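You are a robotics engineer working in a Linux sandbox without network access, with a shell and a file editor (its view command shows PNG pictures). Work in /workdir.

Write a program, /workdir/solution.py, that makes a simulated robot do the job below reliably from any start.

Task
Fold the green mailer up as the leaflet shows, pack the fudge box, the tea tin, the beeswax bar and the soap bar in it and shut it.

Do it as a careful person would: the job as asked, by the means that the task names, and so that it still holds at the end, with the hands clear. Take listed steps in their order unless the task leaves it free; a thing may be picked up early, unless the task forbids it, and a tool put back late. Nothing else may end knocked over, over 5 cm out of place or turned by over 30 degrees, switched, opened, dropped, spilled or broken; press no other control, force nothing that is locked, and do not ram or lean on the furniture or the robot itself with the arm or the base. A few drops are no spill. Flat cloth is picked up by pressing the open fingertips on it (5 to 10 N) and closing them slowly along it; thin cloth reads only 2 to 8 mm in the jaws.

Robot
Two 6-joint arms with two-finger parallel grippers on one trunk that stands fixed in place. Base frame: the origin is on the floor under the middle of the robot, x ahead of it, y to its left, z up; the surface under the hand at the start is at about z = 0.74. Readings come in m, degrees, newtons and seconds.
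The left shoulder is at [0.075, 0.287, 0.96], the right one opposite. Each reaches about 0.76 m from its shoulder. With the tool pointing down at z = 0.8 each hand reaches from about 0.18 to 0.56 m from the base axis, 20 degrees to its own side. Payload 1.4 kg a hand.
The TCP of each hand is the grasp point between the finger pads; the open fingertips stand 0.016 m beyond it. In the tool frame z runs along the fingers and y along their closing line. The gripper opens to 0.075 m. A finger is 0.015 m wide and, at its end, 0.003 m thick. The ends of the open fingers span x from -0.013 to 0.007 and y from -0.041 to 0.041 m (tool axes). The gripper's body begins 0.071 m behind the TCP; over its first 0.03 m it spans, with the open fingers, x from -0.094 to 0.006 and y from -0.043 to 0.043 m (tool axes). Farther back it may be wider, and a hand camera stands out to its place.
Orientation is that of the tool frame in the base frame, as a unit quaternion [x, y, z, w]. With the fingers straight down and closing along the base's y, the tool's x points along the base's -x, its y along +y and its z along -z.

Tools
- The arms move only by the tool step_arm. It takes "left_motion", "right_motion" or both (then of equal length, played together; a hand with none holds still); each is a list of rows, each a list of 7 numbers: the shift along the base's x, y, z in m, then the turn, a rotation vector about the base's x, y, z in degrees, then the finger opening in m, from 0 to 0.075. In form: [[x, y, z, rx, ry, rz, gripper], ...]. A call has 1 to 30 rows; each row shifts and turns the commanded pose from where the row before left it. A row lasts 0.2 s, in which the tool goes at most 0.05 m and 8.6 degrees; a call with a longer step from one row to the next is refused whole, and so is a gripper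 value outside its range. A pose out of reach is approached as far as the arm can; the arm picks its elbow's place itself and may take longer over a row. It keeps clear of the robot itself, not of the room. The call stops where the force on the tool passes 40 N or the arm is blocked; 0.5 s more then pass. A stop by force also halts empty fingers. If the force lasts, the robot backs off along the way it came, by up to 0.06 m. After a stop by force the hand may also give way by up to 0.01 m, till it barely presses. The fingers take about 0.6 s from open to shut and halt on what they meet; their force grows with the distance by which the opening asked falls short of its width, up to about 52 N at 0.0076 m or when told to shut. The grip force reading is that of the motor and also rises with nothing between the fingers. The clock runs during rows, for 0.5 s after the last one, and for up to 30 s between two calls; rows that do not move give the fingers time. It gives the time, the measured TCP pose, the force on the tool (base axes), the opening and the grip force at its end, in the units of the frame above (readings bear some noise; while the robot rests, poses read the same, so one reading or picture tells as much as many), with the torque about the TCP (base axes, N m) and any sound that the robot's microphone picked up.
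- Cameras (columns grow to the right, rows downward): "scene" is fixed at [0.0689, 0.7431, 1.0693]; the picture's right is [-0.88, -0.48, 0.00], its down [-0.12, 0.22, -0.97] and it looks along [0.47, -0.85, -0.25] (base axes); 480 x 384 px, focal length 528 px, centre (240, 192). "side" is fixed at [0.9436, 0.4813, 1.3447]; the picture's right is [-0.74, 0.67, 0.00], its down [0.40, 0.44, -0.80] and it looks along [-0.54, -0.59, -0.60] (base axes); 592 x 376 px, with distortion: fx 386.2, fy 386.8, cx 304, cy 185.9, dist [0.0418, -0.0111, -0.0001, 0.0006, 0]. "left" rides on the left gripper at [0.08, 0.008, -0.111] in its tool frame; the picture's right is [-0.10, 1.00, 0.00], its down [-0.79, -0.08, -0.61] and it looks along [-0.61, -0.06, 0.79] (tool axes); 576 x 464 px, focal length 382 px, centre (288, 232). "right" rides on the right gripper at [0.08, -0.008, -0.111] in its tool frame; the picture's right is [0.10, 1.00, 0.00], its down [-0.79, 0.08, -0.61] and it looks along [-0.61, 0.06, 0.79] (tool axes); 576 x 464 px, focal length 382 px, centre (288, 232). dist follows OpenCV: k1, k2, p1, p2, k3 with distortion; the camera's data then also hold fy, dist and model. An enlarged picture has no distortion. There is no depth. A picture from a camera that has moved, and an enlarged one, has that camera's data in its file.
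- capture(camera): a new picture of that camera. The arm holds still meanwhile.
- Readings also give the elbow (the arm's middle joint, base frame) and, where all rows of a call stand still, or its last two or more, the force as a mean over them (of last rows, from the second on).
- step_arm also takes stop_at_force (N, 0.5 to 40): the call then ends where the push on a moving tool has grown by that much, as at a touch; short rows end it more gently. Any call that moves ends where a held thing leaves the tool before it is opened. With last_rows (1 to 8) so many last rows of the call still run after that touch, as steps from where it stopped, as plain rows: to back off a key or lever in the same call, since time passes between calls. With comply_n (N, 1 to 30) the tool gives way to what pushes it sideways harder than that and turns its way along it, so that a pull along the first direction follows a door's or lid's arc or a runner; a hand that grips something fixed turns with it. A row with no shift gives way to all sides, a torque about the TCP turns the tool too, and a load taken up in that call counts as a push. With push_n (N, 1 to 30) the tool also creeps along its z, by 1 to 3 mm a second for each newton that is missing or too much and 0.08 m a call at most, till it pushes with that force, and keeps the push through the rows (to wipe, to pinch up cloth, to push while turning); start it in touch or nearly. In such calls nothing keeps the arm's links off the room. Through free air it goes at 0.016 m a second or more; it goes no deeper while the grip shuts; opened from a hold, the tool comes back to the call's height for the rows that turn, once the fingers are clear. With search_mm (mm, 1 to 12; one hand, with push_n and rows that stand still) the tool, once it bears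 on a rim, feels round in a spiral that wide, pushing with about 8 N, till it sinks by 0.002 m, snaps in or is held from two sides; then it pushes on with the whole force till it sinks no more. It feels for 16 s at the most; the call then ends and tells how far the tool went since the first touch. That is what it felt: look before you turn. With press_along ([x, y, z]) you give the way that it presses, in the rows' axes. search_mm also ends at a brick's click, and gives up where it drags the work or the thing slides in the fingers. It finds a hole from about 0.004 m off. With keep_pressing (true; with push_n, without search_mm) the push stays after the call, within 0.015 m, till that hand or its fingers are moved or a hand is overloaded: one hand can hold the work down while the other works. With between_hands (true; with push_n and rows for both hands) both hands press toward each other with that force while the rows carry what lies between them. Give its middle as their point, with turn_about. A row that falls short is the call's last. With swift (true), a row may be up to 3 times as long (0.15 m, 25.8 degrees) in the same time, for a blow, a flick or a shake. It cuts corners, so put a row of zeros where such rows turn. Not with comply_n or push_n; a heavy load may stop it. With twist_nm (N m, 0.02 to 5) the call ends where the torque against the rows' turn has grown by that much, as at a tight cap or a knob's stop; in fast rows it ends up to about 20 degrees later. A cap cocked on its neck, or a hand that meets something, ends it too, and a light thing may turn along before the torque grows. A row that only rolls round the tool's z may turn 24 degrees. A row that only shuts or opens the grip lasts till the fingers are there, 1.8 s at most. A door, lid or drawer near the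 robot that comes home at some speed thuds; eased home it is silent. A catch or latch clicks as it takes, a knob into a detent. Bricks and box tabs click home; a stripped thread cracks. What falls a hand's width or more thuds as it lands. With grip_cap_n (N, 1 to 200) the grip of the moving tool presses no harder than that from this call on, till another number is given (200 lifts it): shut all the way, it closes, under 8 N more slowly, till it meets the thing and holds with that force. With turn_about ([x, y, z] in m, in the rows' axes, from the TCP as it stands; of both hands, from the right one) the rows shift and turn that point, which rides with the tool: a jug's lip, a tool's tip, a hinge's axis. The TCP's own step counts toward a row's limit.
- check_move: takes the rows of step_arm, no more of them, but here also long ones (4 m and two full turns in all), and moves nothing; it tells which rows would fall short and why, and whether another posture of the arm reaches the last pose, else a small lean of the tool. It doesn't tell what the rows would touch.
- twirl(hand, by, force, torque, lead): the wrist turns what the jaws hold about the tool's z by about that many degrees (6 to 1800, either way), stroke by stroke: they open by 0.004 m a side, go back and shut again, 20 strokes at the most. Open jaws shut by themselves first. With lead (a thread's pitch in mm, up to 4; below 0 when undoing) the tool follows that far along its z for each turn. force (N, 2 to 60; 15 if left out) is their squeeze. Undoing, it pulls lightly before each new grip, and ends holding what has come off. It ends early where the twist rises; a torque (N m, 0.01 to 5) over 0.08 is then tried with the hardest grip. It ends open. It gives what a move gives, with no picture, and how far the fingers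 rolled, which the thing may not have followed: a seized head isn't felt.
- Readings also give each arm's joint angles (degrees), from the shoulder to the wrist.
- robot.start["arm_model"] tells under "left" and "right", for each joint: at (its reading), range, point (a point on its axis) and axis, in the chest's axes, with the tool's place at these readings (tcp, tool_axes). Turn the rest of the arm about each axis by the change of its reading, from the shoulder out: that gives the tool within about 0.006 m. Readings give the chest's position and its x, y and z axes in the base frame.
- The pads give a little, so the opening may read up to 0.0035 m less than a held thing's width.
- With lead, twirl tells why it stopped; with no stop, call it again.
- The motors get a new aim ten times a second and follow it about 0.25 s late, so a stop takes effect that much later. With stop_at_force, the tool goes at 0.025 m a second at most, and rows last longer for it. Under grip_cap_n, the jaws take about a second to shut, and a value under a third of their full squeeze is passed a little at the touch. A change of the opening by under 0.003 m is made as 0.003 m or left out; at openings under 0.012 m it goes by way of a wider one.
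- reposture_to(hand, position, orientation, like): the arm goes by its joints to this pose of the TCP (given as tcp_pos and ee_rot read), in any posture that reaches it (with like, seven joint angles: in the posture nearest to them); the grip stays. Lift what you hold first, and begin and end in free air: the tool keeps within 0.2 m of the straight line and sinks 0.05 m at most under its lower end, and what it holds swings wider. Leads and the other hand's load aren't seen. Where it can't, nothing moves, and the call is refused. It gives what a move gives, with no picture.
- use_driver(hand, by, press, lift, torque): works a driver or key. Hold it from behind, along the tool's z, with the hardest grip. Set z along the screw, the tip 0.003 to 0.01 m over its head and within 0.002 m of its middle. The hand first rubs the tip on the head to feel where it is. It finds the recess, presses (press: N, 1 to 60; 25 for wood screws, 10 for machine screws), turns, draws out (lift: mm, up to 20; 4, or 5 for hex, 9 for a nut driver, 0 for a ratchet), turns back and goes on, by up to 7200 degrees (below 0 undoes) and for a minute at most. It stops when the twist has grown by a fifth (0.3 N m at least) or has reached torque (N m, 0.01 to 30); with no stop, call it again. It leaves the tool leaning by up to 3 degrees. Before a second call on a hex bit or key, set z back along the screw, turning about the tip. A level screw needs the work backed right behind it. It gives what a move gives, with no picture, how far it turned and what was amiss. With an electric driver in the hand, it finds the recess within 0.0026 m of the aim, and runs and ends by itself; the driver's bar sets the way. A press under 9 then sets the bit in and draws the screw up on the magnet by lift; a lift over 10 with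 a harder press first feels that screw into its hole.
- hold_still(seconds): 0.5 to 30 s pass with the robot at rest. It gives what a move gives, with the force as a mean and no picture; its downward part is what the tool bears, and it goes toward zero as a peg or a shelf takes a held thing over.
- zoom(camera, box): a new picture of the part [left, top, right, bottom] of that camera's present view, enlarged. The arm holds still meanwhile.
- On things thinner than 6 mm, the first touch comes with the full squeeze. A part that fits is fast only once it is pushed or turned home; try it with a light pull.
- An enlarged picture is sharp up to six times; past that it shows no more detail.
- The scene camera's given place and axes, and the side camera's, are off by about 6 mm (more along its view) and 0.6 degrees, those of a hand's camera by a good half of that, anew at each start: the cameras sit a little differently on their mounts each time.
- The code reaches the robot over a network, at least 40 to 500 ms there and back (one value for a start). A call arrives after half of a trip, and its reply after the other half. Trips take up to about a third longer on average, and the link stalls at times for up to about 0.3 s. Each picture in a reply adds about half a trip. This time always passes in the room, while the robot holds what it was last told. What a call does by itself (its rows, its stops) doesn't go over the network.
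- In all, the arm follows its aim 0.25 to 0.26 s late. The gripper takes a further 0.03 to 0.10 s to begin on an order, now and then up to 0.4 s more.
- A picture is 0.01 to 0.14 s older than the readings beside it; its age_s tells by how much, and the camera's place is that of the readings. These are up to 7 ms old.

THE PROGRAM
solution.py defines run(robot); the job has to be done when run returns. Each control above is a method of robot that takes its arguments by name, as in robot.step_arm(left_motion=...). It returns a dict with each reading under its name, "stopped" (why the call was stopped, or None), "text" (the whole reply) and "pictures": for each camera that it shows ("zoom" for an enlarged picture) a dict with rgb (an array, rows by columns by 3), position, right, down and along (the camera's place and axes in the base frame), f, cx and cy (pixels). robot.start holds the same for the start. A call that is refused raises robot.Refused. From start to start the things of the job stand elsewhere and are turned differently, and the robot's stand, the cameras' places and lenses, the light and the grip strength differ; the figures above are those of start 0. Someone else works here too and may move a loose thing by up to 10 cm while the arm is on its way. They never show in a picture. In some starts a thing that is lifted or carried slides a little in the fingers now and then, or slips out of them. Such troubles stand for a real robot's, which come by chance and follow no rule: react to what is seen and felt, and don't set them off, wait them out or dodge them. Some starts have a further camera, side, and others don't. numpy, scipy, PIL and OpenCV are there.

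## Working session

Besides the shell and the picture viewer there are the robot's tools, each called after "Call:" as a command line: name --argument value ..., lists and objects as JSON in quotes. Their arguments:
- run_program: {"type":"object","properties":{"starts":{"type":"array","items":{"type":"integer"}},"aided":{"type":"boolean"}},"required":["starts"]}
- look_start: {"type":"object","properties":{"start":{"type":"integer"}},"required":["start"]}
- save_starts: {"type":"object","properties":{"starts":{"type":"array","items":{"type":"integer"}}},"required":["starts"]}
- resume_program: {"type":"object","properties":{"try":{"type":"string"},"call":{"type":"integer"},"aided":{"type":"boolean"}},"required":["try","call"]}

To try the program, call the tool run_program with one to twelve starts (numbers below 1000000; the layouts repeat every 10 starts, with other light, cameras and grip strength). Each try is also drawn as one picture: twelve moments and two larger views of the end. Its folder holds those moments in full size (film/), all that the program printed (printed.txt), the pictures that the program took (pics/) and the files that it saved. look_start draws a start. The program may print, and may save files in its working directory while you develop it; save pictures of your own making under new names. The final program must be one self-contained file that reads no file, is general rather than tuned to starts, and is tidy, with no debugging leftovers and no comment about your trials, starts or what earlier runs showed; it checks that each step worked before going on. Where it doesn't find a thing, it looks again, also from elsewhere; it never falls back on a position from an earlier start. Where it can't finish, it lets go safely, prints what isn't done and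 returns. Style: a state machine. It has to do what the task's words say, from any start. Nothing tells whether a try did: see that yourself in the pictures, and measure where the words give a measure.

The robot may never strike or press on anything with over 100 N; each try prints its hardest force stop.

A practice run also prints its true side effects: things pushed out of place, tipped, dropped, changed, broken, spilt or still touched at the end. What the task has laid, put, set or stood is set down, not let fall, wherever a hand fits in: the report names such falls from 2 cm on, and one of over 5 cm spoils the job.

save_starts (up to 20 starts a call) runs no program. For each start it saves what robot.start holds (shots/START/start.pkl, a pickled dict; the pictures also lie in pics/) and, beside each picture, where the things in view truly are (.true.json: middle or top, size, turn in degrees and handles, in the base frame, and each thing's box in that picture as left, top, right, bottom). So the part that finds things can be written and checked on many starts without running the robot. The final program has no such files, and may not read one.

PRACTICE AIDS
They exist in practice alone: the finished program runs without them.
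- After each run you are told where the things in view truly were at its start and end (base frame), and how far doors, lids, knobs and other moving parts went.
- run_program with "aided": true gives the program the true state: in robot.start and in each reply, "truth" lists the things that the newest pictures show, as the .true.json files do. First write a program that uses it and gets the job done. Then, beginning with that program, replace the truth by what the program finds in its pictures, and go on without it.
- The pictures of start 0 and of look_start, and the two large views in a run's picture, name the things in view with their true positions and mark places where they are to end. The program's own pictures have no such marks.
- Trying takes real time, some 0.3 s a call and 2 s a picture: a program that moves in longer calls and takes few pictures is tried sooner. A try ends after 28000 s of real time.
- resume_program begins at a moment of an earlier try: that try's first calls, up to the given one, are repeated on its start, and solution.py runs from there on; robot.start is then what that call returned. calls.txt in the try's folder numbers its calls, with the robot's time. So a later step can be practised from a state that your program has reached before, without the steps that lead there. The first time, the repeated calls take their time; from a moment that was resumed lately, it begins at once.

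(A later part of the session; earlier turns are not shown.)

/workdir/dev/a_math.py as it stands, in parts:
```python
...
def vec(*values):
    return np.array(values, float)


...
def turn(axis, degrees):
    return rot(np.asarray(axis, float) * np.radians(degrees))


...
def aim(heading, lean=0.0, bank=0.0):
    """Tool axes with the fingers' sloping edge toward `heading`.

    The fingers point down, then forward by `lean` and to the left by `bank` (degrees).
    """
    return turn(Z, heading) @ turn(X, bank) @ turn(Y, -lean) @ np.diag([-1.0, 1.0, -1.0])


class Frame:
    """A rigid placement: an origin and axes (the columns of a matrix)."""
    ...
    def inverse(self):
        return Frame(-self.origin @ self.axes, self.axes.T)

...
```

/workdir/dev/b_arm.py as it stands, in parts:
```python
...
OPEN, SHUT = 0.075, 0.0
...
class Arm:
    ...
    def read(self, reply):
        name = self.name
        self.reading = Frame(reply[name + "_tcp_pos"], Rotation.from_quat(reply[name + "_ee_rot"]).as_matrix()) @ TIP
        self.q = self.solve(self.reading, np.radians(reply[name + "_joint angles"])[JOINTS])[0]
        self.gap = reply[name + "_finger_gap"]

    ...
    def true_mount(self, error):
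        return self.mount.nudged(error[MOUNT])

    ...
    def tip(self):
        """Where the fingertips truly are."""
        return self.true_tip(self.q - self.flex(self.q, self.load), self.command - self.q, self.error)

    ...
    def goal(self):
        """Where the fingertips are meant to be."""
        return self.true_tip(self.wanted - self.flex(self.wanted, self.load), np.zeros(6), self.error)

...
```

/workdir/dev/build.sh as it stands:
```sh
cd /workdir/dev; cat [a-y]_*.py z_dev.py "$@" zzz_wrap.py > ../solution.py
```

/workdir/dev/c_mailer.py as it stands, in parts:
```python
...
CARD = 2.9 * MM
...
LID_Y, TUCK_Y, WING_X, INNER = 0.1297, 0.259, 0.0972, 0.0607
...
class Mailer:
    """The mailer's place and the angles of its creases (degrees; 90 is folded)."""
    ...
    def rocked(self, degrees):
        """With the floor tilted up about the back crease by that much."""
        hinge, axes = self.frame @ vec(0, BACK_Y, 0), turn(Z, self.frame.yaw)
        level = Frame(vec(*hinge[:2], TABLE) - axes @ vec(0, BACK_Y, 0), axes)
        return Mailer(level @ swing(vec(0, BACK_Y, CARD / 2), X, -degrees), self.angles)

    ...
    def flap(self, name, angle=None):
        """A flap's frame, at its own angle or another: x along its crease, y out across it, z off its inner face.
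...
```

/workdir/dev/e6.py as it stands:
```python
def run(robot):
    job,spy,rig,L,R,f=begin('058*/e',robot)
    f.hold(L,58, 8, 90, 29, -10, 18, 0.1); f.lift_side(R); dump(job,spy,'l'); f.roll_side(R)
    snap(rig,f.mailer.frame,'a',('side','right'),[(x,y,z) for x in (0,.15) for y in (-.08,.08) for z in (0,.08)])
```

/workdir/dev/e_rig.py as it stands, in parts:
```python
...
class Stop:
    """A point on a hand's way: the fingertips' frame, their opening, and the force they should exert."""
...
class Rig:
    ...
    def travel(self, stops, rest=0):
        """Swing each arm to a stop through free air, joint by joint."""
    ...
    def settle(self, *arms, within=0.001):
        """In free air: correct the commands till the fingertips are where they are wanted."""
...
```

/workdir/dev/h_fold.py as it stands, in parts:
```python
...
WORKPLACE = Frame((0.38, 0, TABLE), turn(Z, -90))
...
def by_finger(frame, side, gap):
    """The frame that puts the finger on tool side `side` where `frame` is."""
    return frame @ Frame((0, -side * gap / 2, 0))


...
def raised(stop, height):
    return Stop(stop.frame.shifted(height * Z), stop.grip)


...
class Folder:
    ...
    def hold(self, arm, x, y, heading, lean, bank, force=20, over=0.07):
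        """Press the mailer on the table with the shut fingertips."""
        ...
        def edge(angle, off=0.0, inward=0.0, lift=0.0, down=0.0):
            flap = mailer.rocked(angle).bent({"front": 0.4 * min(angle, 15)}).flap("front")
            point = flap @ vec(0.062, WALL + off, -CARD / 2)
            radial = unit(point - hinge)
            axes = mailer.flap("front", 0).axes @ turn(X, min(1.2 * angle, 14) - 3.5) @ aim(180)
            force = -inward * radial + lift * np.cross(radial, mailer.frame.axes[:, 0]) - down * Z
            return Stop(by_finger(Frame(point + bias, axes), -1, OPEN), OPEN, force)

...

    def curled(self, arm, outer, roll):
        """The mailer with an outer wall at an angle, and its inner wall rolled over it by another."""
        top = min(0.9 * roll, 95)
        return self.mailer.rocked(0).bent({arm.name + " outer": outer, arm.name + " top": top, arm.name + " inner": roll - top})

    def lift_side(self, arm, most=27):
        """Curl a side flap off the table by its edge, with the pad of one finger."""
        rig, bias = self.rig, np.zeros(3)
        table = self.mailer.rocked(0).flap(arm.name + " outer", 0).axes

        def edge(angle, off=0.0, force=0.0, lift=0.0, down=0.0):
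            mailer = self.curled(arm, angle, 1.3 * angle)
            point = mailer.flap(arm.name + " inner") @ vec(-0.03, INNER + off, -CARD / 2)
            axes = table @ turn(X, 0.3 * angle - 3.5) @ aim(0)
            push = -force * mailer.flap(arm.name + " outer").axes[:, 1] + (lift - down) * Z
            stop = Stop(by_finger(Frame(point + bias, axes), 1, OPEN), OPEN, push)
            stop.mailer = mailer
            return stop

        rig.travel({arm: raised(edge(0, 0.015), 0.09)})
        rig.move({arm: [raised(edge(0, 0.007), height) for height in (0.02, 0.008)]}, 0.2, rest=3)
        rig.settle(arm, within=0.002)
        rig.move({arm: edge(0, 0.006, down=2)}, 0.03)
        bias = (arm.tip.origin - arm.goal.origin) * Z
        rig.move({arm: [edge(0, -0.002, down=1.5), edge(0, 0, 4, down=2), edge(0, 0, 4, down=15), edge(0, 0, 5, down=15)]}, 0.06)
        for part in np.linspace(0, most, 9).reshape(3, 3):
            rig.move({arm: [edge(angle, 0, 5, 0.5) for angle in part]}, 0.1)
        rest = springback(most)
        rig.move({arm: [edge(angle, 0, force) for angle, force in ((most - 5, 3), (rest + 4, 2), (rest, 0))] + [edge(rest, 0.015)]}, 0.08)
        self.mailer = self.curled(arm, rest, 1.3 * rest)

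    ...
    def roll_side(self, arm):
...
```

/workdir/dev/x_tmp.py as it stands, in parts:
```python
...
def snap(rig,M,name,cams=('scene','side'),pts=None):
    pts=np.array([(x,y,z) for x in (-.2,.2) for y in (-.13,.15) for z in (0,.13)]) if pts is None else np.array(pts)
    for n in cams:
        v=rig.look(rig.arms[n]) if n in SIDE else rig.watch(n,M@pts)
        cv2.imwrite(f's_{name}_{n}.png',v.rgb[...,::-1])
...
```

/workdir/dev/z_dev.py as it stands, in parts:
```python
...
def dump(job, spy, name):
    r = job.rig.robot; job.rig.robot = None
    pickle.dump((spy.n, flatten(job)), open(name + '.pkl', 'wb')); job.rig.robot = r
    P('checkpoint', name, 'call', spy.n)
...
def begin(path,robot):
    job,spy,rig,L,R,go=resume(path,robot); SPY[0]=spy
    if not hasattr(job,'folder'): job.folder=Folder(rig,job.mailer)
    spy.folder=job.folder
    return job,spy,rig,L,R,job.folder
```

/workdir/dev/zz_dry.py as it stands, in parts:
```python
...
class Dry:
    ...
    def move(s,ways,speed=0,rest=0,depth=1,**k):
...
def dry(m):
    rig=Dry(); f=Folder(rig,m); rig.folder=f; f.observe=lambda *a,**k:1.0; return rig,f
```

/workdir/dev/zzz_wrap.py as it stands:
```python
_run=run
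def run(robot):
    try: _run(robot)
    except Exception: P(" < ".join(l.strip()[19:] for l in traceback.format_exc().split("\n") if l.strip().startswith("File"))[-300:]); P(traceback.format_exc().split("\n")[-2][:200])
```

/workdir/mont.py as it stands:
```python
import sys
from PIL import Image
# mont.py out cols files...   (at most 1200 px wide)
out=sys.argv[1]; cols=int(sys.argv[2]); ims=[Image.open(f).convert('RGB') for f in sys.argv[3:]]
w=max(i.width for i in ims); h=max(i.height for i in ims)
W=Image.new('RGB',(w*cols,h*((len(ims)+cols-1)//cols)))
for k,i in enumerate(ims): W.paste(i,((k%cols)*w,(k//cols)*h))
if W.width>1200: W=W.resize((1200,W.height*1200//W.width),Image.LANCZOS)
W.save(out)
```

View /workdir/start0/pics/000_side.png

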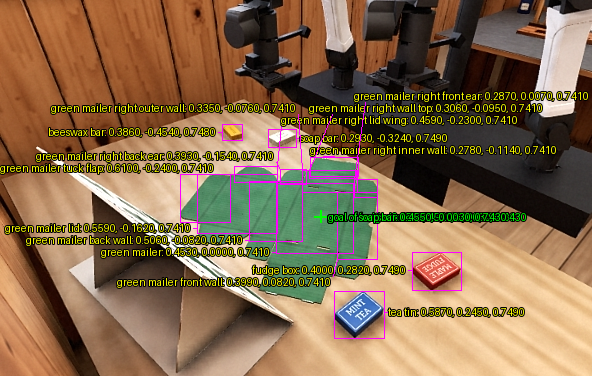

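```bash
cd /workdir; cut -c1-220 runs/059*/log.txt | head -30; sed -n '/def lift_side/,/def roll_way/p' runs/048*/solution.py; sed -n '/def curled/,/def lift_side/p' runs/048*/solution.py
```

```text
[237] travel l [381, -7, 741] -91.0  Lback ear=80 Lfront ear=82 back=61 front=79
[238] l at [-52.9   9.4  14.7] miss [-0.1  1.9 -1.1] r1 g0.0 [381, -7, 741] -91.0  Lback ear=80 Lfront ear=82 back=61 front=79 Rfront ear=82
[239] l at [-54.3   6.9   7.2] miss [-1.4 -0.1  1.5] r1 g0.0 P [  1.3   1.1 -20.1] [381, -7, 741] -91.0  Lfront ear=82 Lback ear=80 back=61 front=79 Rfront ear=82
[240] travel r [381, -7, 741] -91.0  Lfront ear=82 Lback ear=80 back=61 front=79 Rfront ear=82
[241] r at [208.6 -33.4  12.2] miss [ 0.5 -3.4  1.9] r0 g75.0 [381, -7, 741] -91.0  Lfront ear=82 Lback ear=80 back=61 front=79 Rfront ear=82
[244] r at [206.7 -30.3   5.2] miss [-0.3 -0.4  2.9] r0 g75.0 P [-0.2 -0.  -3.5] [381, -7, 741] -91.0  Lfront ear=82 Lback ear=80 back=61 front=79 Rfront ear=82
[245] r at [204.8 -31.2   5.2] miss [ 3.8 -1.6  0. ] r1 g75.0 P [ -5.8   0.  -14.6] [381, -7, 741] -91.0  Lfront ear=82 Lback ear=80 back=61 Rfront ear=82 front=79
[246] r at [201.5 -32.1  30.8] miss [ 3.  -2.1  1.6] r0 g75.0 P [-5.2  0.2 -1.7] [381, -7, 741] -91.0  Rinner=7 Rtop=7 Lfront ear=82 Lback ear=80 Router=5 Rfront ear=82 back=61 front=79
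[247] r at [167.6 -28.2  63.5] miss [-17.    1.8   1.1] r4 g75.0 P [-1.7  0.1 -1.1] [381, -7, 741] -91.0  Lfront ear=82 Rfront ear=82 Lback ear=80 back=61 front=79 Rback ear=77
[248] r at [136.3 -21.4  89.9] miss [-23.9   8.6   1.5] r6 g75.0 P [-0.  -0.2 -1.4] [381, -7, 741] -91.0  Lfront ear=82 Lback ear=80 Rfront ear=82 back=61 Rback ear=77 front=79
[249] r at [205.  -30.9  50.5] miss [-3.1 -0.9  1.3] r1 g75.0 [381, -7, 741] -91.0  Lfront ear=82 Lback ear=80 back=61 front=79 Rfront ear=82
checkpoint l call 249
[250] r at [255.5  -7.7  30.7] miss [ 0.8  0.3 -0.8] r0 g0.0 [381, -7, 741] -91.0  Lfront ear=82 Lback ear=80 back=61 front=79
[251] r at [221.4  -6.6  21.7] miss [-0.3  1.4 -0.2] r1 g0.0 [381, -7, 741] -91.0  Lfront ear=82 Lback ear=80 back=61 front=79 Rfront ear=82
[252] r at [197.1  -5.9  69.1] miss [-5.5  2.2  6.9] r2 g12.0 P [-0.6 -0.4 -0.6] [381, -7, 741] -91.0  Lfront ear=82 Lback ear=80 back=61 front=79 Rfront ear=82
[253] r at [180.1  -7.6  81.4] miss [-6.   0.4  7.4] r2 g22.1 P [-1.6  0.5 -1.3] [381, -7, 741] -91.0  Lfront ear=82 Lback ear=80 back=61 front=79 Rfront ear=82 Rback ear=77
[254] r at [161.2  -8.5  87.7] miss [-6.4 -0.5  7.9] r2 g35.1 P [-1.8  0.2 -1.5] [381, -7, 741] -91.0  Lfront ear=82 Lback ear=80 Rfront ear=82 back=61 front=79 Rback ear=77
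[255] r at [142.7 -11.3  85.1] miss [-5.7 -3.3  2.7] r2 g48.1 P [ 0.2 -0.4  0.2] [381, -7, 741] -91.0  Lfront ear=82 Lback ear=80 Rfront ear=82 Rback ear=77 back=61 front=79
[256] r at [119.  -12.4  82.6] miss [-3.8 -4.4 -1.5] r1 g54.2 P [ 0.9 -0.5  0.7] [381, -7, 741] -91.0  Rfront ear=82 Lfront ear=82 Lback ear=80 Rback ear=77 back=61 front=79
[257] r at [ 95.9 -14.   70.8] miss [-2.2 -6.1 -6.1] r1 g62.2 P [ 2.  -1.3  1.9] [381, -7, 741] -91.0  Rfront ear=82 Lfront ear=82 Lback ear=80 Rback ear=77 back=61 front=79
[258] r at [ 93.3 -21.8  45.4] miss [  8.3 -13.9 -16.3] r4 g62.2 P [ 0.9 -0.8  1.9] [381, -7, 741] -91.0  Rfront ear=82 Lfront ear=82 Lback ear=80 Rback ear=77 back=61 front=79
[259] r at [103.8 -29.5  30.1] miss [ 20.3 -21.6 -20.7] r7 g56.3 P [-0.8 -0.1  1.7] [381, -7, 741] -91.0  Rfront ear=82 Lfront ear=82 Lback ear=80 Rback ear=77 back=61 front=79
[260] r at [100.4 -24.5  27.3] miss [ 14.5 -16.6 -13.8] r5 g47.3 P [-0.9  0.2  0.3] [381, -7, 741] -91.0  Rfront ear=82 Lfront ear=82 Lback ear=80 Rback ear=77 back=61 front=79
[261] r at [100.5 -20.3  22.9] miss [ 10.8 -12.4 -10.2] r4 g40.1 P [-0.7  0.4  0.1] [381, -7, 741] -91.0  Rfront ear=82 Lfront ear=82 Lback ear=80 Rback ear=77 back=61 front=79
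[262] r at [100.3 -17.7  20.2] miss [ 6.4 -9.7 -6.5] r3 g31.3 P [-1.1  0.7 -0.9] [381, -7, 741] -91.0  Rfront ear=82 Lfront ear=82 Lback ear=80 Rback ear=77 back=61 front=79
[263] r at [102.4 -15.2  17.2] miss [ 3.5 -7.2 -4.7] r2 g21.2 P [-1.1  0.1  0.2] [381, -7, 741] -91.0  Rfront ear=85 Lfront ear=82 Lback ear=80 Rback ear=77 back=61 front=79
[264] r at [105.7 -13.3  14.2] miss [ 2.1 -5.3 -5.7] r2 g12.4 P [-1.2 -0.3  1.7] [381, -7, 741] -91.0  Rfront ear=86 Lfront ear=82 Lback ear=80 Rback ear=77 back=61 front=79
[265] r at [105.  -13.3  14. ] miss [ 1.4 -5.3 -5.8] r2 g2.1 [381, -7, 741] -91.0  Rfront ear=91 Lfront ear=82 Lback ear=80 Rback ear=77 back=61 front=79
[266] r at [104.8 -13.1  14.1] miss [ 1.2 -5.1 -5.7] r2 g30.0 [381, -7, 741] -91.0  Rfront ear=82 Lfront ear=82 Lback ear=80 Rback ear=77 back=61 front=79
[267] r at [101.5 -36.   86.2] miss [-2.1  0.4  2.4] r0 g30.0 [381, -7, 741] -91.0  Rfront ear=82 Lfront ear=82 Lback ear=80 back=61 front=79 Rback ear=77
    def lift_side(self, arm, most=24):
        """Curl a side flap off the table by its edge, with the pad of one finger."""
        rig, bias = self.rig, np.zeros(3)
        table = self.mailer.rocked(0).flap(arm.name + " outer", 0).axes

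        def edge(angle, off=0.0, force=0.0, lift=0.0, down=0.0):
            mailer = self.curled(arm, angle, angle)
            point = mailer.flap(arm.name + " inner") @ vec(0, INNER + off, -CARD / 2)
            axes = table @ turn(X, 0.3 * angle - 3.5) @ aim(0)
            push = -force * mailer.flap(arm.name + " outer").axes[:, 1] + (lift - down) * Z
            return Stop(by_finger(Frame(point + bias, axes), 1, OPEN), OPEN, push)

        rig.move({arm: [raised(edge(0, 0.007), height) for height in (0.09, 0.02, 0.008)]}, 0.2, rest=3)
        rig.settle(arm, within=0.002)
        rig.move({arm: edge(0, 0.006, down=2)}, 0.03)
        bias = (arm.tip.origin - arm.goal.origin) * Z
        rig.move({arm: [edge(0, -0.002, down=1.5), edge(0, 0, 4, down=2), edge(0, 0, 4, down=15), edge(0, 0, 5, down=15)]}, 0.06)
        rig.move({arm: [edge(angle, 0, 5, 0.5) for angle in np.linspace(0, most, 9)]}, 0.1)
        rest = springback(most)
        rig.move({arm: [edge(angle, 0, force) for angle, force in ((most - 5, 4), (rest + 4, 3), (rest, 0))] + [edge(rest, 0.015)]}, 0.08)
        self.mailer = self.curled(arm, rest, rest)

    def roll_way(self, arm):
    def curled(self, arm, outer, top):
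        return self.mailer.rocked(0).bent({arm.name + " outer": outer, arm.name + " top": top, arm.name + " inner": top})

    def lift_side(self, arm, most=24):
```

View /workdir/runs/059_start0/film.png

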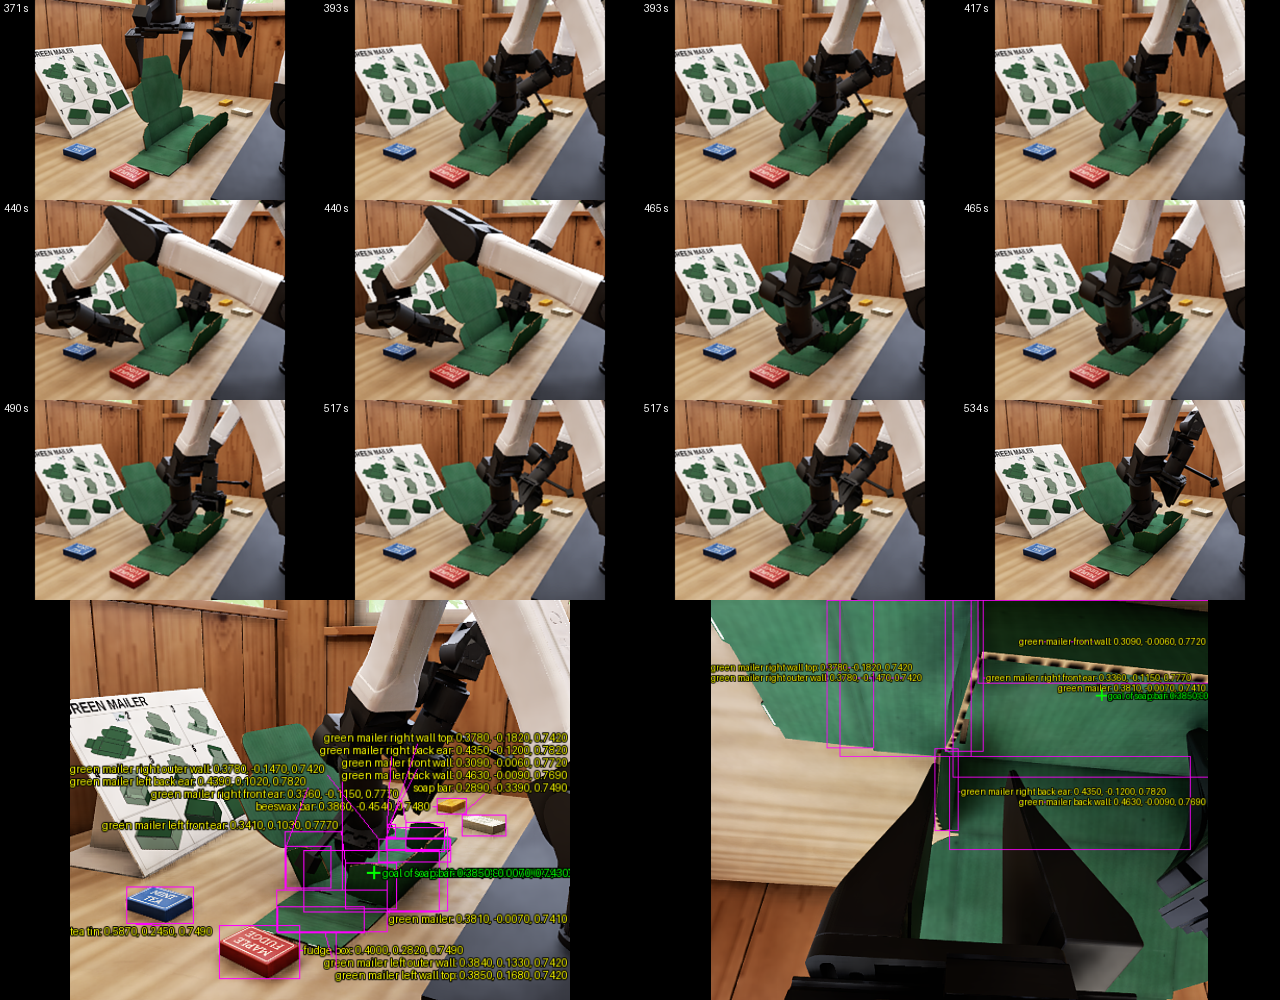

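```bash
cd /workdir/dev; python3 - <<'E'
s=open('h_fold.py').read()
s=s.replace('''    def curled(self, arm, outer, roll):
        """The mailer with an outer wall at an angle, and its inner wall rolled over it by another."""
        top = min(0.9 * roll, 95)''','''    def curled(self, arm, outer, roll):
        """The mailer with an outer wall at an angle, and its inner wall rolled over it by another."""
        top = min(0.8 * roll, 95)''')
s=s.replace("def lift_side(self, arm, most=27):","def lift_side(self, arm, most=22):")
s=s.replace("mailer = self.curled(arm, angle, 1.3 * angle)","mailer = self.curled(arm, angle, 2 * angle)")
s=s.replace("@ vec(-0.03, INNER + off, -CARD / 2)","@ vec(-0.01, INNER + off, -CARD / 2)")
s=s.replace('''        for part in np.linspace(0, most, 9).reshape(3, 3):
            rig.move({arm: [edge(angle, 0, 5, 0.5) for angle in part]}, 0.1)
''','''        rig.move({arm: [edge(angle, 0, 5 - 1.5 * angle / most, 0.5) for angle in np.linspace(0, most, 9)]}, 0.1)
''')
s=s.replace("self.mailer = self.curled(arm, rest, 1.3 * rest)","self.mailer = self.curled(arm, 5, 22)")
open('h_fold.py','w').write(s)
E
cat > /tmp/c2.py <<'E'
exec(open('/workdir/dev/zz_dry.py').read())
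rig,f=dry(Mailer(WORKPLACE,{'front':79,'back':61,'left front ear':82,'right front ear':82,'left back ear':80,'right back ear':77}))
f.hold(L,58, 8, 90, 29, -10, 18, 0.1); f.lift_side(R); f.roll_side(R)
E
sh /workdir/dry; sh build.sh e6.py
```

```text
hold:93 l [0]7:left front ear/rail,10:floor/finger [1]7:left front ear/rail,10:floor/finger
lift_side:289 r [0]9:right inner/finger [1]9:right inner/finger [2]9:right inner/finger [3]9:right inner/finger
lift_side:290 r [0]9:right inner/finger [1]9:right inner/finger [2]9:right inner/finger [3]9:right inner/finger [4]10:right inner/finger [5]10:right inner/finger [6]10:right inner/finger
lift_side:292 r [1]10:right inner/finger [2]9:right inner/finger
roll_side:332 r [0]-1:right inner/finger
roll_side:334 r [0]-1:right inner/finger
roll_side:334 r [0]3:right inner/finger
roll_side:334 r [0]5:right inner/finger
roll_side:334 r [0]8:right inner/finger
roll_side:334 r [0]9:right inner/finger
roll_side:334 r [0]9:right inner/finger
roll_side:334 r [0]1:right front ear/finger,5:right outer/finger,8:right inner/finger
roll_side:334 r ,3:right outer/finger,7:right top/finger
roll_side:334 r other 37@0 [0]0:right front ear/finger,1:right outer/finger,2:right top/finger
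roll_side:334 r other 30@0 [0]0:right front ear/finger,0:right outer/finger,1:right top/finger
roll_side:334 r other 32@0 [0]0:right front ear/finger,0:right outer/finger,1:right top/finger
roll_side:334 r other 35@0 [0]0:right front ear/finger,0:right outer/finger,1:right top/finger
roll_side:334 r [0]0:right front ear/finger,0:right inner/finger,0:right outer/finger
roll_side:336 r [0]3:right front ear/finger
```

Call:
resume_program --try "058_start0" --call 236 --aided true

```text
start 0: the program ran to its end; ended at 532 s after 31 calls; force stops 0; side effects: gift mailer is still touched; picture: runs/060_start0/film.png
truly, at the start (base frame, m): green mailer middle [0.453, 0.0, 0.741], turned -147.0 degrees; fudge box middle [0.4, 0.282, 0.749], turned -10.0 degrees; green mailer inside top [0.455, -0.003, 0.743], turned -147.0 degrees; tea tin middle [0.587, 0.245, 0.749], turned 179.0 degrees; beeswax bar middle [0.386, -0.454, 0.748], turned -100.0 degrees; soap bar middle [0.293, -0.324, 0.749], turned 179.0 degrees; green mailer right back ear middle [0.393, -0.154, 0.741], turned to 0.0 degrees (shut 90.0, open 0.0); green mailer right lid wing middle [0.459, -0.23, 0.741], turned to 0.0 degrees (shut 90.0, open 0.0); green mailer right inner wall middle [0.278, -0.114, 0.741], turned to 0.0 degrees (shut 90.0, open 0.0); green mailer right wall top middle [0.306, -0.095, 0.741], turned to 0.0 degrees (shut 90.0, open 0.0); green mailer right front ear middle [0.287, 0.007, 0.741], turned to -0.0 degrees (shut 90.0, open 0.0); green mailer right outer wall middle [0.335, -0.076, 0.741], turned to 0.0 degrees (shut 90.0, open 0.0); green mailer front wall middle [0.399, 0.082, 0.741], turned to 0.0 degrees (shut 90.0, open 0.0);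 green mailer back wall middle [0.506, -0.082, 0.741], turned to -0.0 degrees (shut 90.0, open 0.0); green mailer lid middle [0.559, -0.162, 0.741], turned to 0.0 degrees (shut 90.0, open 0.0); green mailer tuck flap middle [0.61, -0.24, 0.741], turned to -0.0 degrees (shut 90.0, open 0.0)
truly, at the end (base frame, m): green mailer middle [0.381, -0.007, 0.741], turned -91.0 degrees; fudge box middle [0.4, 0.282, 0.749], turned -10.0 degrees; green mailer inside top [0.385, -0.007, 0.743], turned -91.0 degrees; tea tin middle [0.587, 0.245, 0.749], turned 179.0 degrees; beeswax bar middle [0.386, -0.454, 0.748], turned -100.0 degrees; soap bar middle [0.289, -0.339, 0.749], turned 159.0 degrees; green mailer right front ear middle [0.336, -0.115, 0.777], turned to 82.0 degrees (shut 90.0, open 0.0); green mailer left front ear middle [0.341, 0.103, 0.777], turned to 81.6 degrees (shut 90.0, open 0.0); green mailer left back ear middle [0.439, 0.102, 0.782], turned to 79.7 degrees (shut 90.0, open 0.0); green mailer left outer wall middle [0.384, 0.133, 0.742], turned to 0.5 degrees (shut 90.0, open 0.0); green mailer back wall middle [0.463, -0.009, 0.769], turned to 60.9 degrees (shut 90.0, open 0.0); green mailer front wall middle [0.309, -0.006, 0.772], turned to 79.1 degrees (shut 90.0, open 0.0); green mailer right back ear middle [0.435, -0.12, 0.782], turned to 77.2 degrees (shut 90.0, open 0.0); green mailer right outer wall middle [0.378, -0.147, 0.742], turned to 0.9 degrees (shut 90.0, open 0.0); green mailer left wall top middle [0.385, 0.168, 0.742], turned to 0.0 degrees (shut 90.0, open 0.0); green mailer right wall top middle [0.378, -0.182, 0.743], turned to -0.9 degrees (shut 90.0, open 0.0)
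truly, parts that move: green mailer right back ear turns from 90 (shut) to 0 (open) degrees: 0 at the start, 0 to 77.2 on the way, 77.2 at the end; green mailer right lid wing turns from 90 (shut) to 0 (open) degrees: 0 at the start, 0 to 0 on the way, 0 at the end; green mailer right inner wall turns from 90 (shut) to 0 (open) degrees: 0 at the start, -1 to 0 on the way, -1 at the end; green mailer right wall top turns from 90 (shut) to 0 (open) degrees: 0 at the start, -0.9 to 0 on the way, -0.9 at the end; green mailer right front ear turns from 90 (shut) to 0 (open) degrees: -0 at the start, -0 to 91.1 on the way, 82 at the end; green mailer right outer wall turns from 90 (shut) to 0 (open) degrees: 0 at the start, 0 to 0.9 on the way, 0.9 at the end; green mailer front wall turns from 90 (shut) to 0 (open) degrees: 0 at the start, 0 to 79.2 on the way, 79.1 at the end; green mailer back wall turns from 90 (shut) to 0 (open) degrees: -0 at the start, -0 to 60.9 on the way, 60.9 at the end
```

```bash
/workdir/log | sed 's/L[a-z]* ear=[0-9]*//g; s/\[38[0-9], -[0-9]*, 741\] -9[01].0//' | cut -c1-200
```

```text
/workdir/runs/060_start0
[237] travel l     back=61 front=79
[238] l at [-52.9   9.5  14.8] miss [-0.1  2.  -1.1] r1 g0.0     back=61 front=79 Rfront ear=82
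[239] l at [-54.3   6.9   7.1] miss [-1.4 -0.1  1.4] r1 g0.0 P [  1.2   1.1 -20.1]     back=61 front=79 Rfront ear=82
[240] travel r     back=61 front=79 Rfront ear=82
[241] r at [208.9 -12.2  13.3] miss [ 0.8 -2.2  3. ] r0 g75.0     back=61 front=79 Rfront ear=82
[244] r at [207.6  -9.4   5.5] miss [0.5 0.5 3.2] r0 g75.0 P [-0.1  0.1 -3.8]     back=61 front=79 Rfront ear=82
[245] r at [201.7 -10.1   6.1] miss [ 0.7 -0.4  0.6] r0 g75.0 P [ -5.1   0.  -14.9]     back=61 front=79 Rfront ear=82 Rback ear=77
[246] r at [139.3  -3.1  89.5] miss [-19.5   6.9   3.1] r5 g75.0 P [ 0.  -0.5 -1.2]     Rfront ear=82 Rback ear=77 back=61 front=79
[247] r at [207.8 -11.1  45.4] miss [-1.4 -1.1 -0. ] r1 g75.0     back=61 front=79 Rfront ear=82
checkpoint l call 247
[248] r at [255.7  -8.3  28.5] miss [ 0.8 -0.3  0.1] r0 g0.0     back=61 front=79
[249] r at [221.9  -7.8  18.1] miss [-0.4  0.2  0.7] r0 g0.0     back=61 front=79 Rfront ear=82
[250] r at [197.1  -5.7  70.9] miss [-5.7  2.3  8.8] r2 g12.0 P [-0.8 -0.4 -0.9]     back=61 front=79 Rfront ear=82
[251] r at [180.7  -8.4  81.3] miss [-5.7 -0.4  7.4] r2 g22.1 P [-1.6  0.4 -1.5]     back=61 front=79 Rfront ear=82 Rback ear=77
[252] r at [162.2 -10.2  85.8] miss [-5.7 -2.2  6.1] r2 g35.1 P [-2.   0.6 -1.5]     Rfront ear=82 back=61 front=79 Rback ear=77
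[253] r at [142.5 -12.6  84.8] miss [-6.2 -4.6  2.4] r2 g48.1 P [-0.1 -0.   0.3]     Rfront ear=82 Rback ear=77 back=61 front=79
[254] r at [119.1 -13.3  82.6] miss [-4.1 -5.4 -1.6] r1 g54.2 P [ 0.7 -0.5  0.7]   Rfront ear=82   Rback ear=77 back=61 front=79
[255] r at [ 97.4 -13.7  71.7] miss [-1.1 -5.8 -5.5] r2 g62.2 P [ 0.5 -0.4  0.8]   Rfront ear=82   Rback ear=77 back=61 front=79
[256] r at [ 91.8 -21.9  45.9] miss [  6.7 -14.  -16.1] r4 g62.2 P [ 1.  -0.7  2.5]   Rfront ear=82   Rback ear=77 back=61 front=79
[257] r at [104.2 -29.8  30.2] miss [ 20.6 -21.9 -21.2] r7 g56.3 P [-0.6 -0.1  1.9]   Rfront ear=82   Rback ear=77 back=61 front=79
[258] r at [ 99.8 -25.4  26.2] miss [ 13.8 -17.5 -14.9] r5 g47.3 P [-0.8  0.1  1.1]   Rfront ear=82   Rback ear=77 back=61 front=79
[259] r at [ 98.5 -20.8  22.3] miss [  8.9 -12.9 -10.8] r4 g40.1 P [-0.9  0.2  0.5]   Rfront ear=82   Rback ear=77 back=61 front=79
[260] r at [100.6 -17.   19.5] miss [ 6.6 -9.1 -7.1] r3 g31.3 P [-1.2  0.3 -0.3]   Rfront ear=82   Rback ear=77 back=61 front=79
[261] r at [104.5 -13.7  16.1] miss [ 5.6 -5.8 -5.7] r3 g21.2 P [-1.2 -0.3  1.1]   Rfront ear=83   Rback ear=77 back=61 front=79
[262] r at [107.2 -12.2  13.2] miss [ 3.6 -4.2 -6.6] r2 g12.4 P [-1.  -0.5  2.6]   Rfront ear=85   Rback ear=77 back=61 front=79
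[263] r at [105.3 -12.4  13.2] miss [ 1.8 -4.4 -6.6] r2 g2.1   Rfront ear=91   Rback ear=77 back=61 front=79
[264] r at [105.8 -12.1  13.2] miss [ 2.3 -4.1 -6.6] r2 g30.0   Rfront ear=82  Rback ear=77  back=61 front=79
[265] r at [101.3 -34.6  86.8] miss [-2.2  1.9  3. ] r0 g30.0   Rfront ear=82   back=61 front=79 Rback ear=77
```

```bash
cd /workdir/dev; cat > e6.py <<'E'
def run(robot):
    job,spy,rig,L,R,f=begin('058*/e',robot)
    f.hold(L,58, 8, 90, 29, -10, 18, 0.1)
    arm=R; bias=np.zeros(3); table = f.mailer.rocked(0).flap(arm.name + " outer", 0).axes
    def edge(angle, off=0.0, force=0.0, lift=0.0, down=0.0):
        mailer = f.curled(arm, angle, 2 * angle)
        point = mailer.flap(arm.name + " inner") @ vec(-0.01, INNER + off, -CARD / 2)
        axes = table @ turn(X, 0.3 * angle - 3.5) @ aim(0)
        push = -force * mailer.flap(arm.name + " outer").axes[:, 1] + (lift - down) * Z
        return Stop(by_finger(Frame(point + bias, axes), 1, OPEN), OPEN, push)
    def z(n):
        c=arm.true_mount(arm.error).inverse()@np.array([(0,s*arm.gap/2,0) for s in (1,-1)])
        for k in (0,1):
            x,y=c[k,:2]/c[k,2]*382+[288,232]; w=36
            r=rig.robot.zoom(camera=arm.name,box=[int(x-w),int(y-w*.8),int(x+w),int(y+w*.8)])['pictures']['zoom']
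            cv2.imwrite(f'z_{k}_{n}.png',r['rgb'][...,::-1])
    rig.travel({arm: raised(edge(0, 0.015), 0.09)})
    rig.move({arm: [raised(edge(0, 0.007), height) for height in (0.02, 0.008)]}, 0.2, rest=3)
    rig.settle(arm, within=0.002)
    rig.move({arm: edge(0, 0.006, down=2)}, 0.03); z(0)
    bias = (arm.tip.origin - arm.goal.origin) * Z
    rig.move({arm: [edge(0, -0.002, down=1.5), edge(0, 0, 4, down=2)]},0.06); z(1)
    rig.move({arm: [edge(0, 0, 4, down=15), edge(0, 0, 5, down=15)]}, 0.06); z(2)
    rig.move({arm: [edge(0, 0, 5, 0.5)]}, 0.1); z(3)
    rig.move({arm: [edge(2, 0, 5, 0.5)]}, 0.1); z(4)
    rig.move({arm: [edge(5, 0, 5, 0.5)]}, 0.1); z(5)
E
sh build.sh e6.py
```

```text
(no output)
```

Call:
resume_program --try "058_start0" --call 236 --aided true

```text
start 0: the program ran to its end; ended at 510 s after 27 calls; force stops 0; side effects: gift mailer is still touched; gift mailer right inner is still touched; picture: runs/061_start0/film.png
truly, at the start (base frame, m): green mailer middle [0.453, 0.0, 0.741], turned -147.0 degrees; fudge box middle [0.4, 0.282, 0.749], turned -10.0 degrees; green mailer inside top [0.455, -0.003, 0.743], turned -147.0 degrees; tea tin middle [0.587, 0.245, 0.749], turned 179.0 degrees; beeswax bar middle [0.386, -0.454, 0.748], turned -100.0 degrees; soap bar middle [0.293, -0.324, 0.749], turned 179.0 degrees; green mailer right back ear middle [0.393, -0.154, 0.741], turned to 0.0 degrees (shut 90.0, open 0.0); green mailer right lid wing middle [0.459, -0.23, 0.741], turned to 0.0 degrees (shut 90.0, open 0.0); green mailer right inner wall middle [0.278, -0.114, 0.741], turned to 0.0 degrees (shut 90.0, open 0.0); green mailer right wall top middle [0.306, -0.095, 0.741], turned to 0.0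 degrees (shut 90.0, open 0.0); green mailer right front ear middle [0.287, 0.007, 0.741], turned to -0.0 degrees (shut 90.0, open 0.0); green mailer right outer wall middle [0.335, -0.076, 0.741], turned to 0.0 degrees (shut 90.0, open 0.0); green mailer front wall middle [0.399, 0.082, 0.741], turned to 0.0 degrees (shut 90.0, open 0.0); green mailer back wall middle [0.506, -0.082, 0.741], turned to -0.0 degrees (shut 90.0, open 0.0); green mailer lid middle [0.559, -0.162, 0.741], turned to 0.0 degrees (shut 90.0, open 0.0); green mailer tuck flap middle [0.61, -0.24, 0.741], turned to -0.0 degrees (shut 90.0, open 0.0)
truly, at the end (base frame, m): green mailer middle [0.381, -0.007, 0.741], turned -91.0 degrees; fudge box middle [0.4, 0.282, 0.749], turned -10.0 degrees; green mailer inside top [0.385, -0.007, 0.743], turned -91.0 degrees; tea tin middle [0.587, 0.245, 0.749], turned 179.0 degrees; beeswax bar middle [0.386, -0.454, 0.748], turned -100.0 degrees; soap bar middle [0.289, -0.339, 0.749], turned 159.0 degrees; green mailer right inner wall middle [0.377, -0.215, 0.755], turned to 4.3 degrees (shut 90.0, open 0.0); green mailer right wall top middle [0.378, -0.182, 0.747], turned to 4.7 degrees (shut 90.0, open 0.0); green mailer right outer wall middle [0.378, -0.147, 0.744], turned to 4.7 degrees (shut 90.0, open 0.0); green mailer left front ear middle [0.341, 0.103, 0.777], turned to 81.6 degrees (shut 90.0, open 0.0); green mailer left back ear middle [0.439, 0.102, 0.782], turned to 79.7 degrees (shut 90.0, open 0.0); green mailer left outer wall middle [0.384, 0.133, 0.742], turned to 0.6 degrees (shut 90.0, open 0.0); green mailer right front ear middle [0.336, -0.115, 0.777], turned to 82.0 degrees (shut 90.0, open 0.0); green mailer back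 wall middle [0.463, -0.009, 0.769], turned to 60.9 degrees (shut 90.0, open 0.0); green mailer front wall middle [0.309, -0.006, 0.772], turned to 79.2 degrees (shut 90.0, open 0.0); green mailer right back ear middle [0.435, -0.12, 0.782], turned to 77.2 degrees (shut 90.0, open 0.0)
truly, parts that move: green mailer right back ear turns from 90 (shut) to 0 (open) degrees: 0 at the start, 0 to 77.2 on the way, 77.2 at the end; green mailer right lid wing turns from 90 (shut) to 0 (open) degrees: 0 at the start, 0 to 0 on the way, 0 at the end; green mailer right inner wall turns from 90 (shut) to 0 (open) degrees: 0 at the start, 0 to 4.3 on the way, 4.3 at the end; green mailer right wall top turns from 90 (shut) to 0 (open) degrees: 0 at the start, 0 to 4.7 on the way, 4.7 at the end; green mailer right front ear turns from 90 (shut) to 0 (open) degrees: -0 at the start, -0 to 82 on the way, 82 at the end; green mailer right outer wall turns from 90 (shut) to 0 (open) degrees: 0 at the start, 0 to 4.7 on the way, 4.7 at the end; green mailer front wall turns from 90 (shut) to 0 (open) degrees: 0 at the start, 0 to 79.2 on the way, 79.2 at the end; green mailer back wall turns from 90 (shut) to 0 (open) degrees: -0 at the start, -0 to 60.9 on the way, 60.9 at the end
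```

```bash
/workdir/log | sed 's/[LR][a-z]* ear=[0-9]*//g; s/\[38[0-9], -[0-9]*, 741\] -9[01].0//' | cut -c1-200; cd /workdir/runs/061*; python3 /workdir/mont.py /tmp/m.png 6 z_0_*.png z_1_*.png
```

```text
/workdir/runs/061_start0
[237] travel l     back=61 front=79
[238] l at [-53.    9.3  14.5] miss [-0.2  1.8 -1.4] r1 g0.0     back=61 front=79 
[239] l at [-55.    6.6   7.1] miss [-2.1 -0.4  1.4] r1 g0.0 P [  1.6   1.  -20.2]     back=61 front=79 
[240] travel r     back=61 front=79 
[241] r at [208.9 -12.2  13.3] miss [ 0.8 -2.2  3. ] r0 g75.0     back=61 front=79 
[246] r at [208.  -12.    5.1] miss [ 0.9 -2.1  2.8] r0 g75.0 P [-0.3  0.3 -3.5]     back=61 front=79 
[249] r at [201.6 -11.7   6.5] miss [ 0.6 -1.7  1.4] r0 g75.0 P [-4.   0.2 -2.4]     back=61 front=79  
[252] r at [202.  -11.9   5.4] miss [ 1.1 -2.2  0.3] r1 g75.0 P [ -5.4   0.1 -14.7]     back=61 front=79 
[255] r at [202.2 -12.6   4.6] miss [ 1.2 -2.6 -0.4] r1 g75.0 P [-5.4  0.1  0.8]     back=61 front=79  
[258] r at [201.8 -12.5  12.3] miss [ 0.9 -2.5 -1.6] r1 g75.0 P [-5.1  0.3  0.8]   Router=2   back=61  front=79 
[261] r at [200.1 -12.9  24.5] miss [ 1.2 -2.9 -2.3] r1 g75.0 P [-4.8  0.4  0.8]   Rinner=4 Rtop=5 Router=5    back=61 front=79 
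```

View /tmp/m.png

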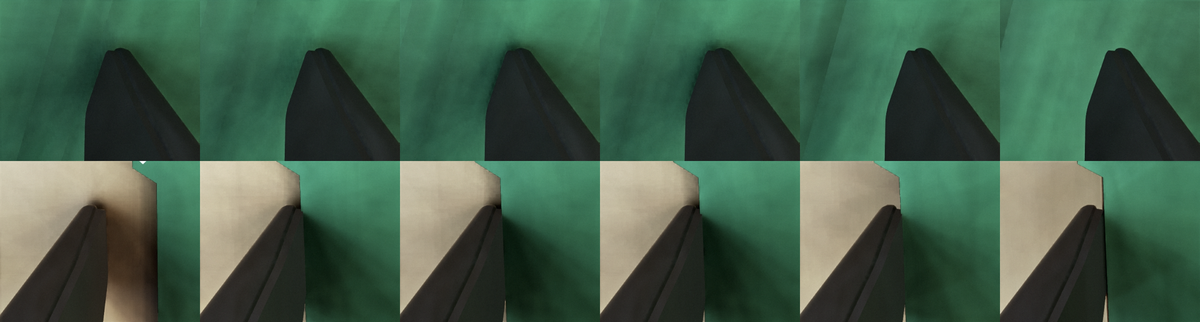

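```bash
cd /workdir/dev; python3 - <<'E'
s=open('h_fold.py').read()
s=s.replace('''        rig.move({arm: [edge(0, -0.002, down=1.5), edge(0, 0, 4, down=2), edge(0, 0, 4, down=15), edge(0, 0, 5, down=15)]}, 0.06)
        rig.move({arm: [edge(angle, 0, 5 - 1.5 * angle / most, 0.5) for angle in np.linspace(0, most, 9)]}, 0.1)
''','''        rig.move({arm: [edge(0, -0.002, down=1.5), edge(0, 0, 4, down=2)]}, 0.06, rest=3)
        rig.move({arm: [edge(0, 0, 4, down=15), edge(0, 0, 5, down=15)]}, 0.06, rest=3)
        rig.move({arm: edge(0, 0, 5, 0.5)}, 0.1, rest=3)
        rig.move({arm: [edge(angle, 0, 5, 0.5) for angle in (2, 5)]}, 0.05)
        rig.move({arm: [edge(angle, 0, 5, 0.5) for angle in (7.5, 10)]}, 0.05)
        rig.move({arm: [edge(angle, 0, 4.5, 0.5) for angle in (12.5, 15)]}, 0.05)
        rig.move({arm: [edge(angle, 0, 4, 0.5) for angle in (17.5, 20, most)]}, 0.05)
''')
open('h_fold.py','w').write(s)
E
cat > e6.py <<'E'
def run(robot):
    job,spy,rig,L,R,f=begin('058*/e',robot)
    f.hold(L,58, 8, 90, 29, -10, 18, 0.1); f.lift_side(R); dump(job,spy,'l'); f.roll_side(R)
    snap(rig,f.mailer.frame,'a',('side','right'),[(x,y,z) for x in (0,.15) for y in (-.08,.08) for z in (0,.08)])
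E
sh build.sh e6.py
```

```text
(no output)
```

Call:
resume_program --try "058_start0" --call 236 --aided true

```text
start 0: the program ran to its end; ended at 540 s after 36 calls; force stops 0; side effects: gift mailer is still touched; picture: runs/062_start0/film.png
truly, at the start (base frame, m): green mailer middle [0.453, 0.0, 0.741], turned -147.0 degrees; fudge box middle [0.4, 0.282, 0.749], turned -10.0 degrees; green mailer inside top [0.455, -0.003, 0.743], turned -147.0 degrees; tea tin middle [0.587, 0.245, 0.749], turned 179.0 degrees; beeswax bar middle [0.386, -0.454, 0.748], turned -100.0 degrees; soap bar middle [0.293, -0.324, 0.749], turned 179.0 degrees; green mailer right back ear middle [0.393, -0.154, 0.741], turned to 0.0 degrees (shut 90.0, open 0.0); green mailer right lid wing middle [0.459, -0.23, 0.741], turned to 0.0 degrees (shut 90.0, open 0.0); green mailer right inner wall middle [0.278, -0.114, 0.741], turned to 0.0 degrees (shut 90.0, open 0.0); green mailer right wall top middle [0.306, -0.095, 0.741], turned to 0.0 degrees (shut 90.0, open 0.0); green mailer right front ear middle [0.287, 0.007, 0.741], turned to -0.0 degrees (shut 90.0, open 0.0); green mailer right outer wall middle [0.335, -0.076, 0.741], turned to 0.0 degrees (shut 90.0, open 0.0); green mailer front wall middle [0.399, 0.082, 0.741], turned to 0.0 degrees (shut 90.0, open 0.0); green mailer back wall middle [0.506, -0.082, 0.741], turned to -0.0 degrees (shut 90.0, open 0.0); green mailer lid middle [0.559, -0.162, 0.741], turned to 0.0 degrees (shut 90.0, open 0.0); green mailer tuck flap middle [0.61, -0.24, 0.741], turned to -0.0 degrees (shut 90.0, open 0.0)
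truly, at the end (base frame, m): green mailer middle [0.381, -0.007, 0.741], turned -91.0 degrees; fudge box middle [0.4, 0.282, 0.749], turned -10.0 degrees; green mailer inside top [0.385, -0.007, 0.743], turned -91.0 degrees; tea tin middle [0.587, 0.245, 0.749], turned 179.0 degrees; beeswax bar middle [0.386, -0.454, 0.748], turned -100.0 degrees; soap bar middle [0.289, -0.339, 0.749], turned 159.0 degrees; green mailer right front ear middle [0.336, -0.115, 0.777], turned to 82.0 degrees (shut 90.0, open 0.0); green mailer left front ear middle [0.341, 0.103, 0.777], turned to 81.6 degrees (shut 90.0, open 0.0); green mailer left back ear middle [0.439, 0.102, 0.782], turned to 79.7 degrees (shut 90.0, open 0.0); green mailer left outer wall middle [0.384, 0.133, 0.742], turned to 0.5 degrees (shut 90.0, open 0.0); green mailer back wall middle [0.463, -0.009, 0.769], turned to 60.9 degrees (shut 90.0, open 0.0); green mailer front wall middle [0.309, -0.006, 0.772], turned to 79.4 degrees (shut 90.0, open 0.0); green mailer right outer wall middle [0.378, -0.147, 0.742], turned to 0.7 degrees (shut 90.0, open 0.0); green mailer right back ear middle [0.435, -0.12, 0.782], turned to 77.2 degrees (shut 90.0, open 0.0); green mailer left wall top middle [0.385, 0.168, 0.742], turned to 0.0 degrees (shut 90.0, open 0.0); green mailer right wall top middle [0.378, -0.182, 0.742], turned to 0.1 degrees (shut 90.0, open 0.0)
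truly, parts that move: green mailer right back ear turns from 90 (shut) to 0 (open) degrees: 0 at the start, 0 to 77.2 on the way, 77.2 at the end; green mailer right lid wing turns from 90 (shut) to 0 (open) degrees: 0 at the start, 0 to 0 on the way, 0 at the end; green mailer right inner wall turns from 90 (shut) to 0 (open) degrees: 0 at the start, 0 to 11 on the way, 0.3 at the end; green mailer right wall top turns from 90 (shut) to 0 (open) degrees: 0 at the start, 0 to 11.7 on the way, 0.1 at the end; green mailer right front ear turns from 90 (shut) to 0 (open) degrees: -0 at the start, -0 to 91 on the way, 82 at the end; green mailer right outer wall turns from 90 (shut) to 0 (open) degrees: 0 at the start, 0 to 9.7 on the way, 0.7 at the end; green mailer front wall turns from 90 (shut) to 0 (open) degrees: 0 at the start, 0 to 79.4 on the way, 79.4 at the end; green mailer back wall turns from 90 (shut) to 0 (open) degrees: -0 at the start, -0 to 60.9 on the way, 60.9 at the end
```

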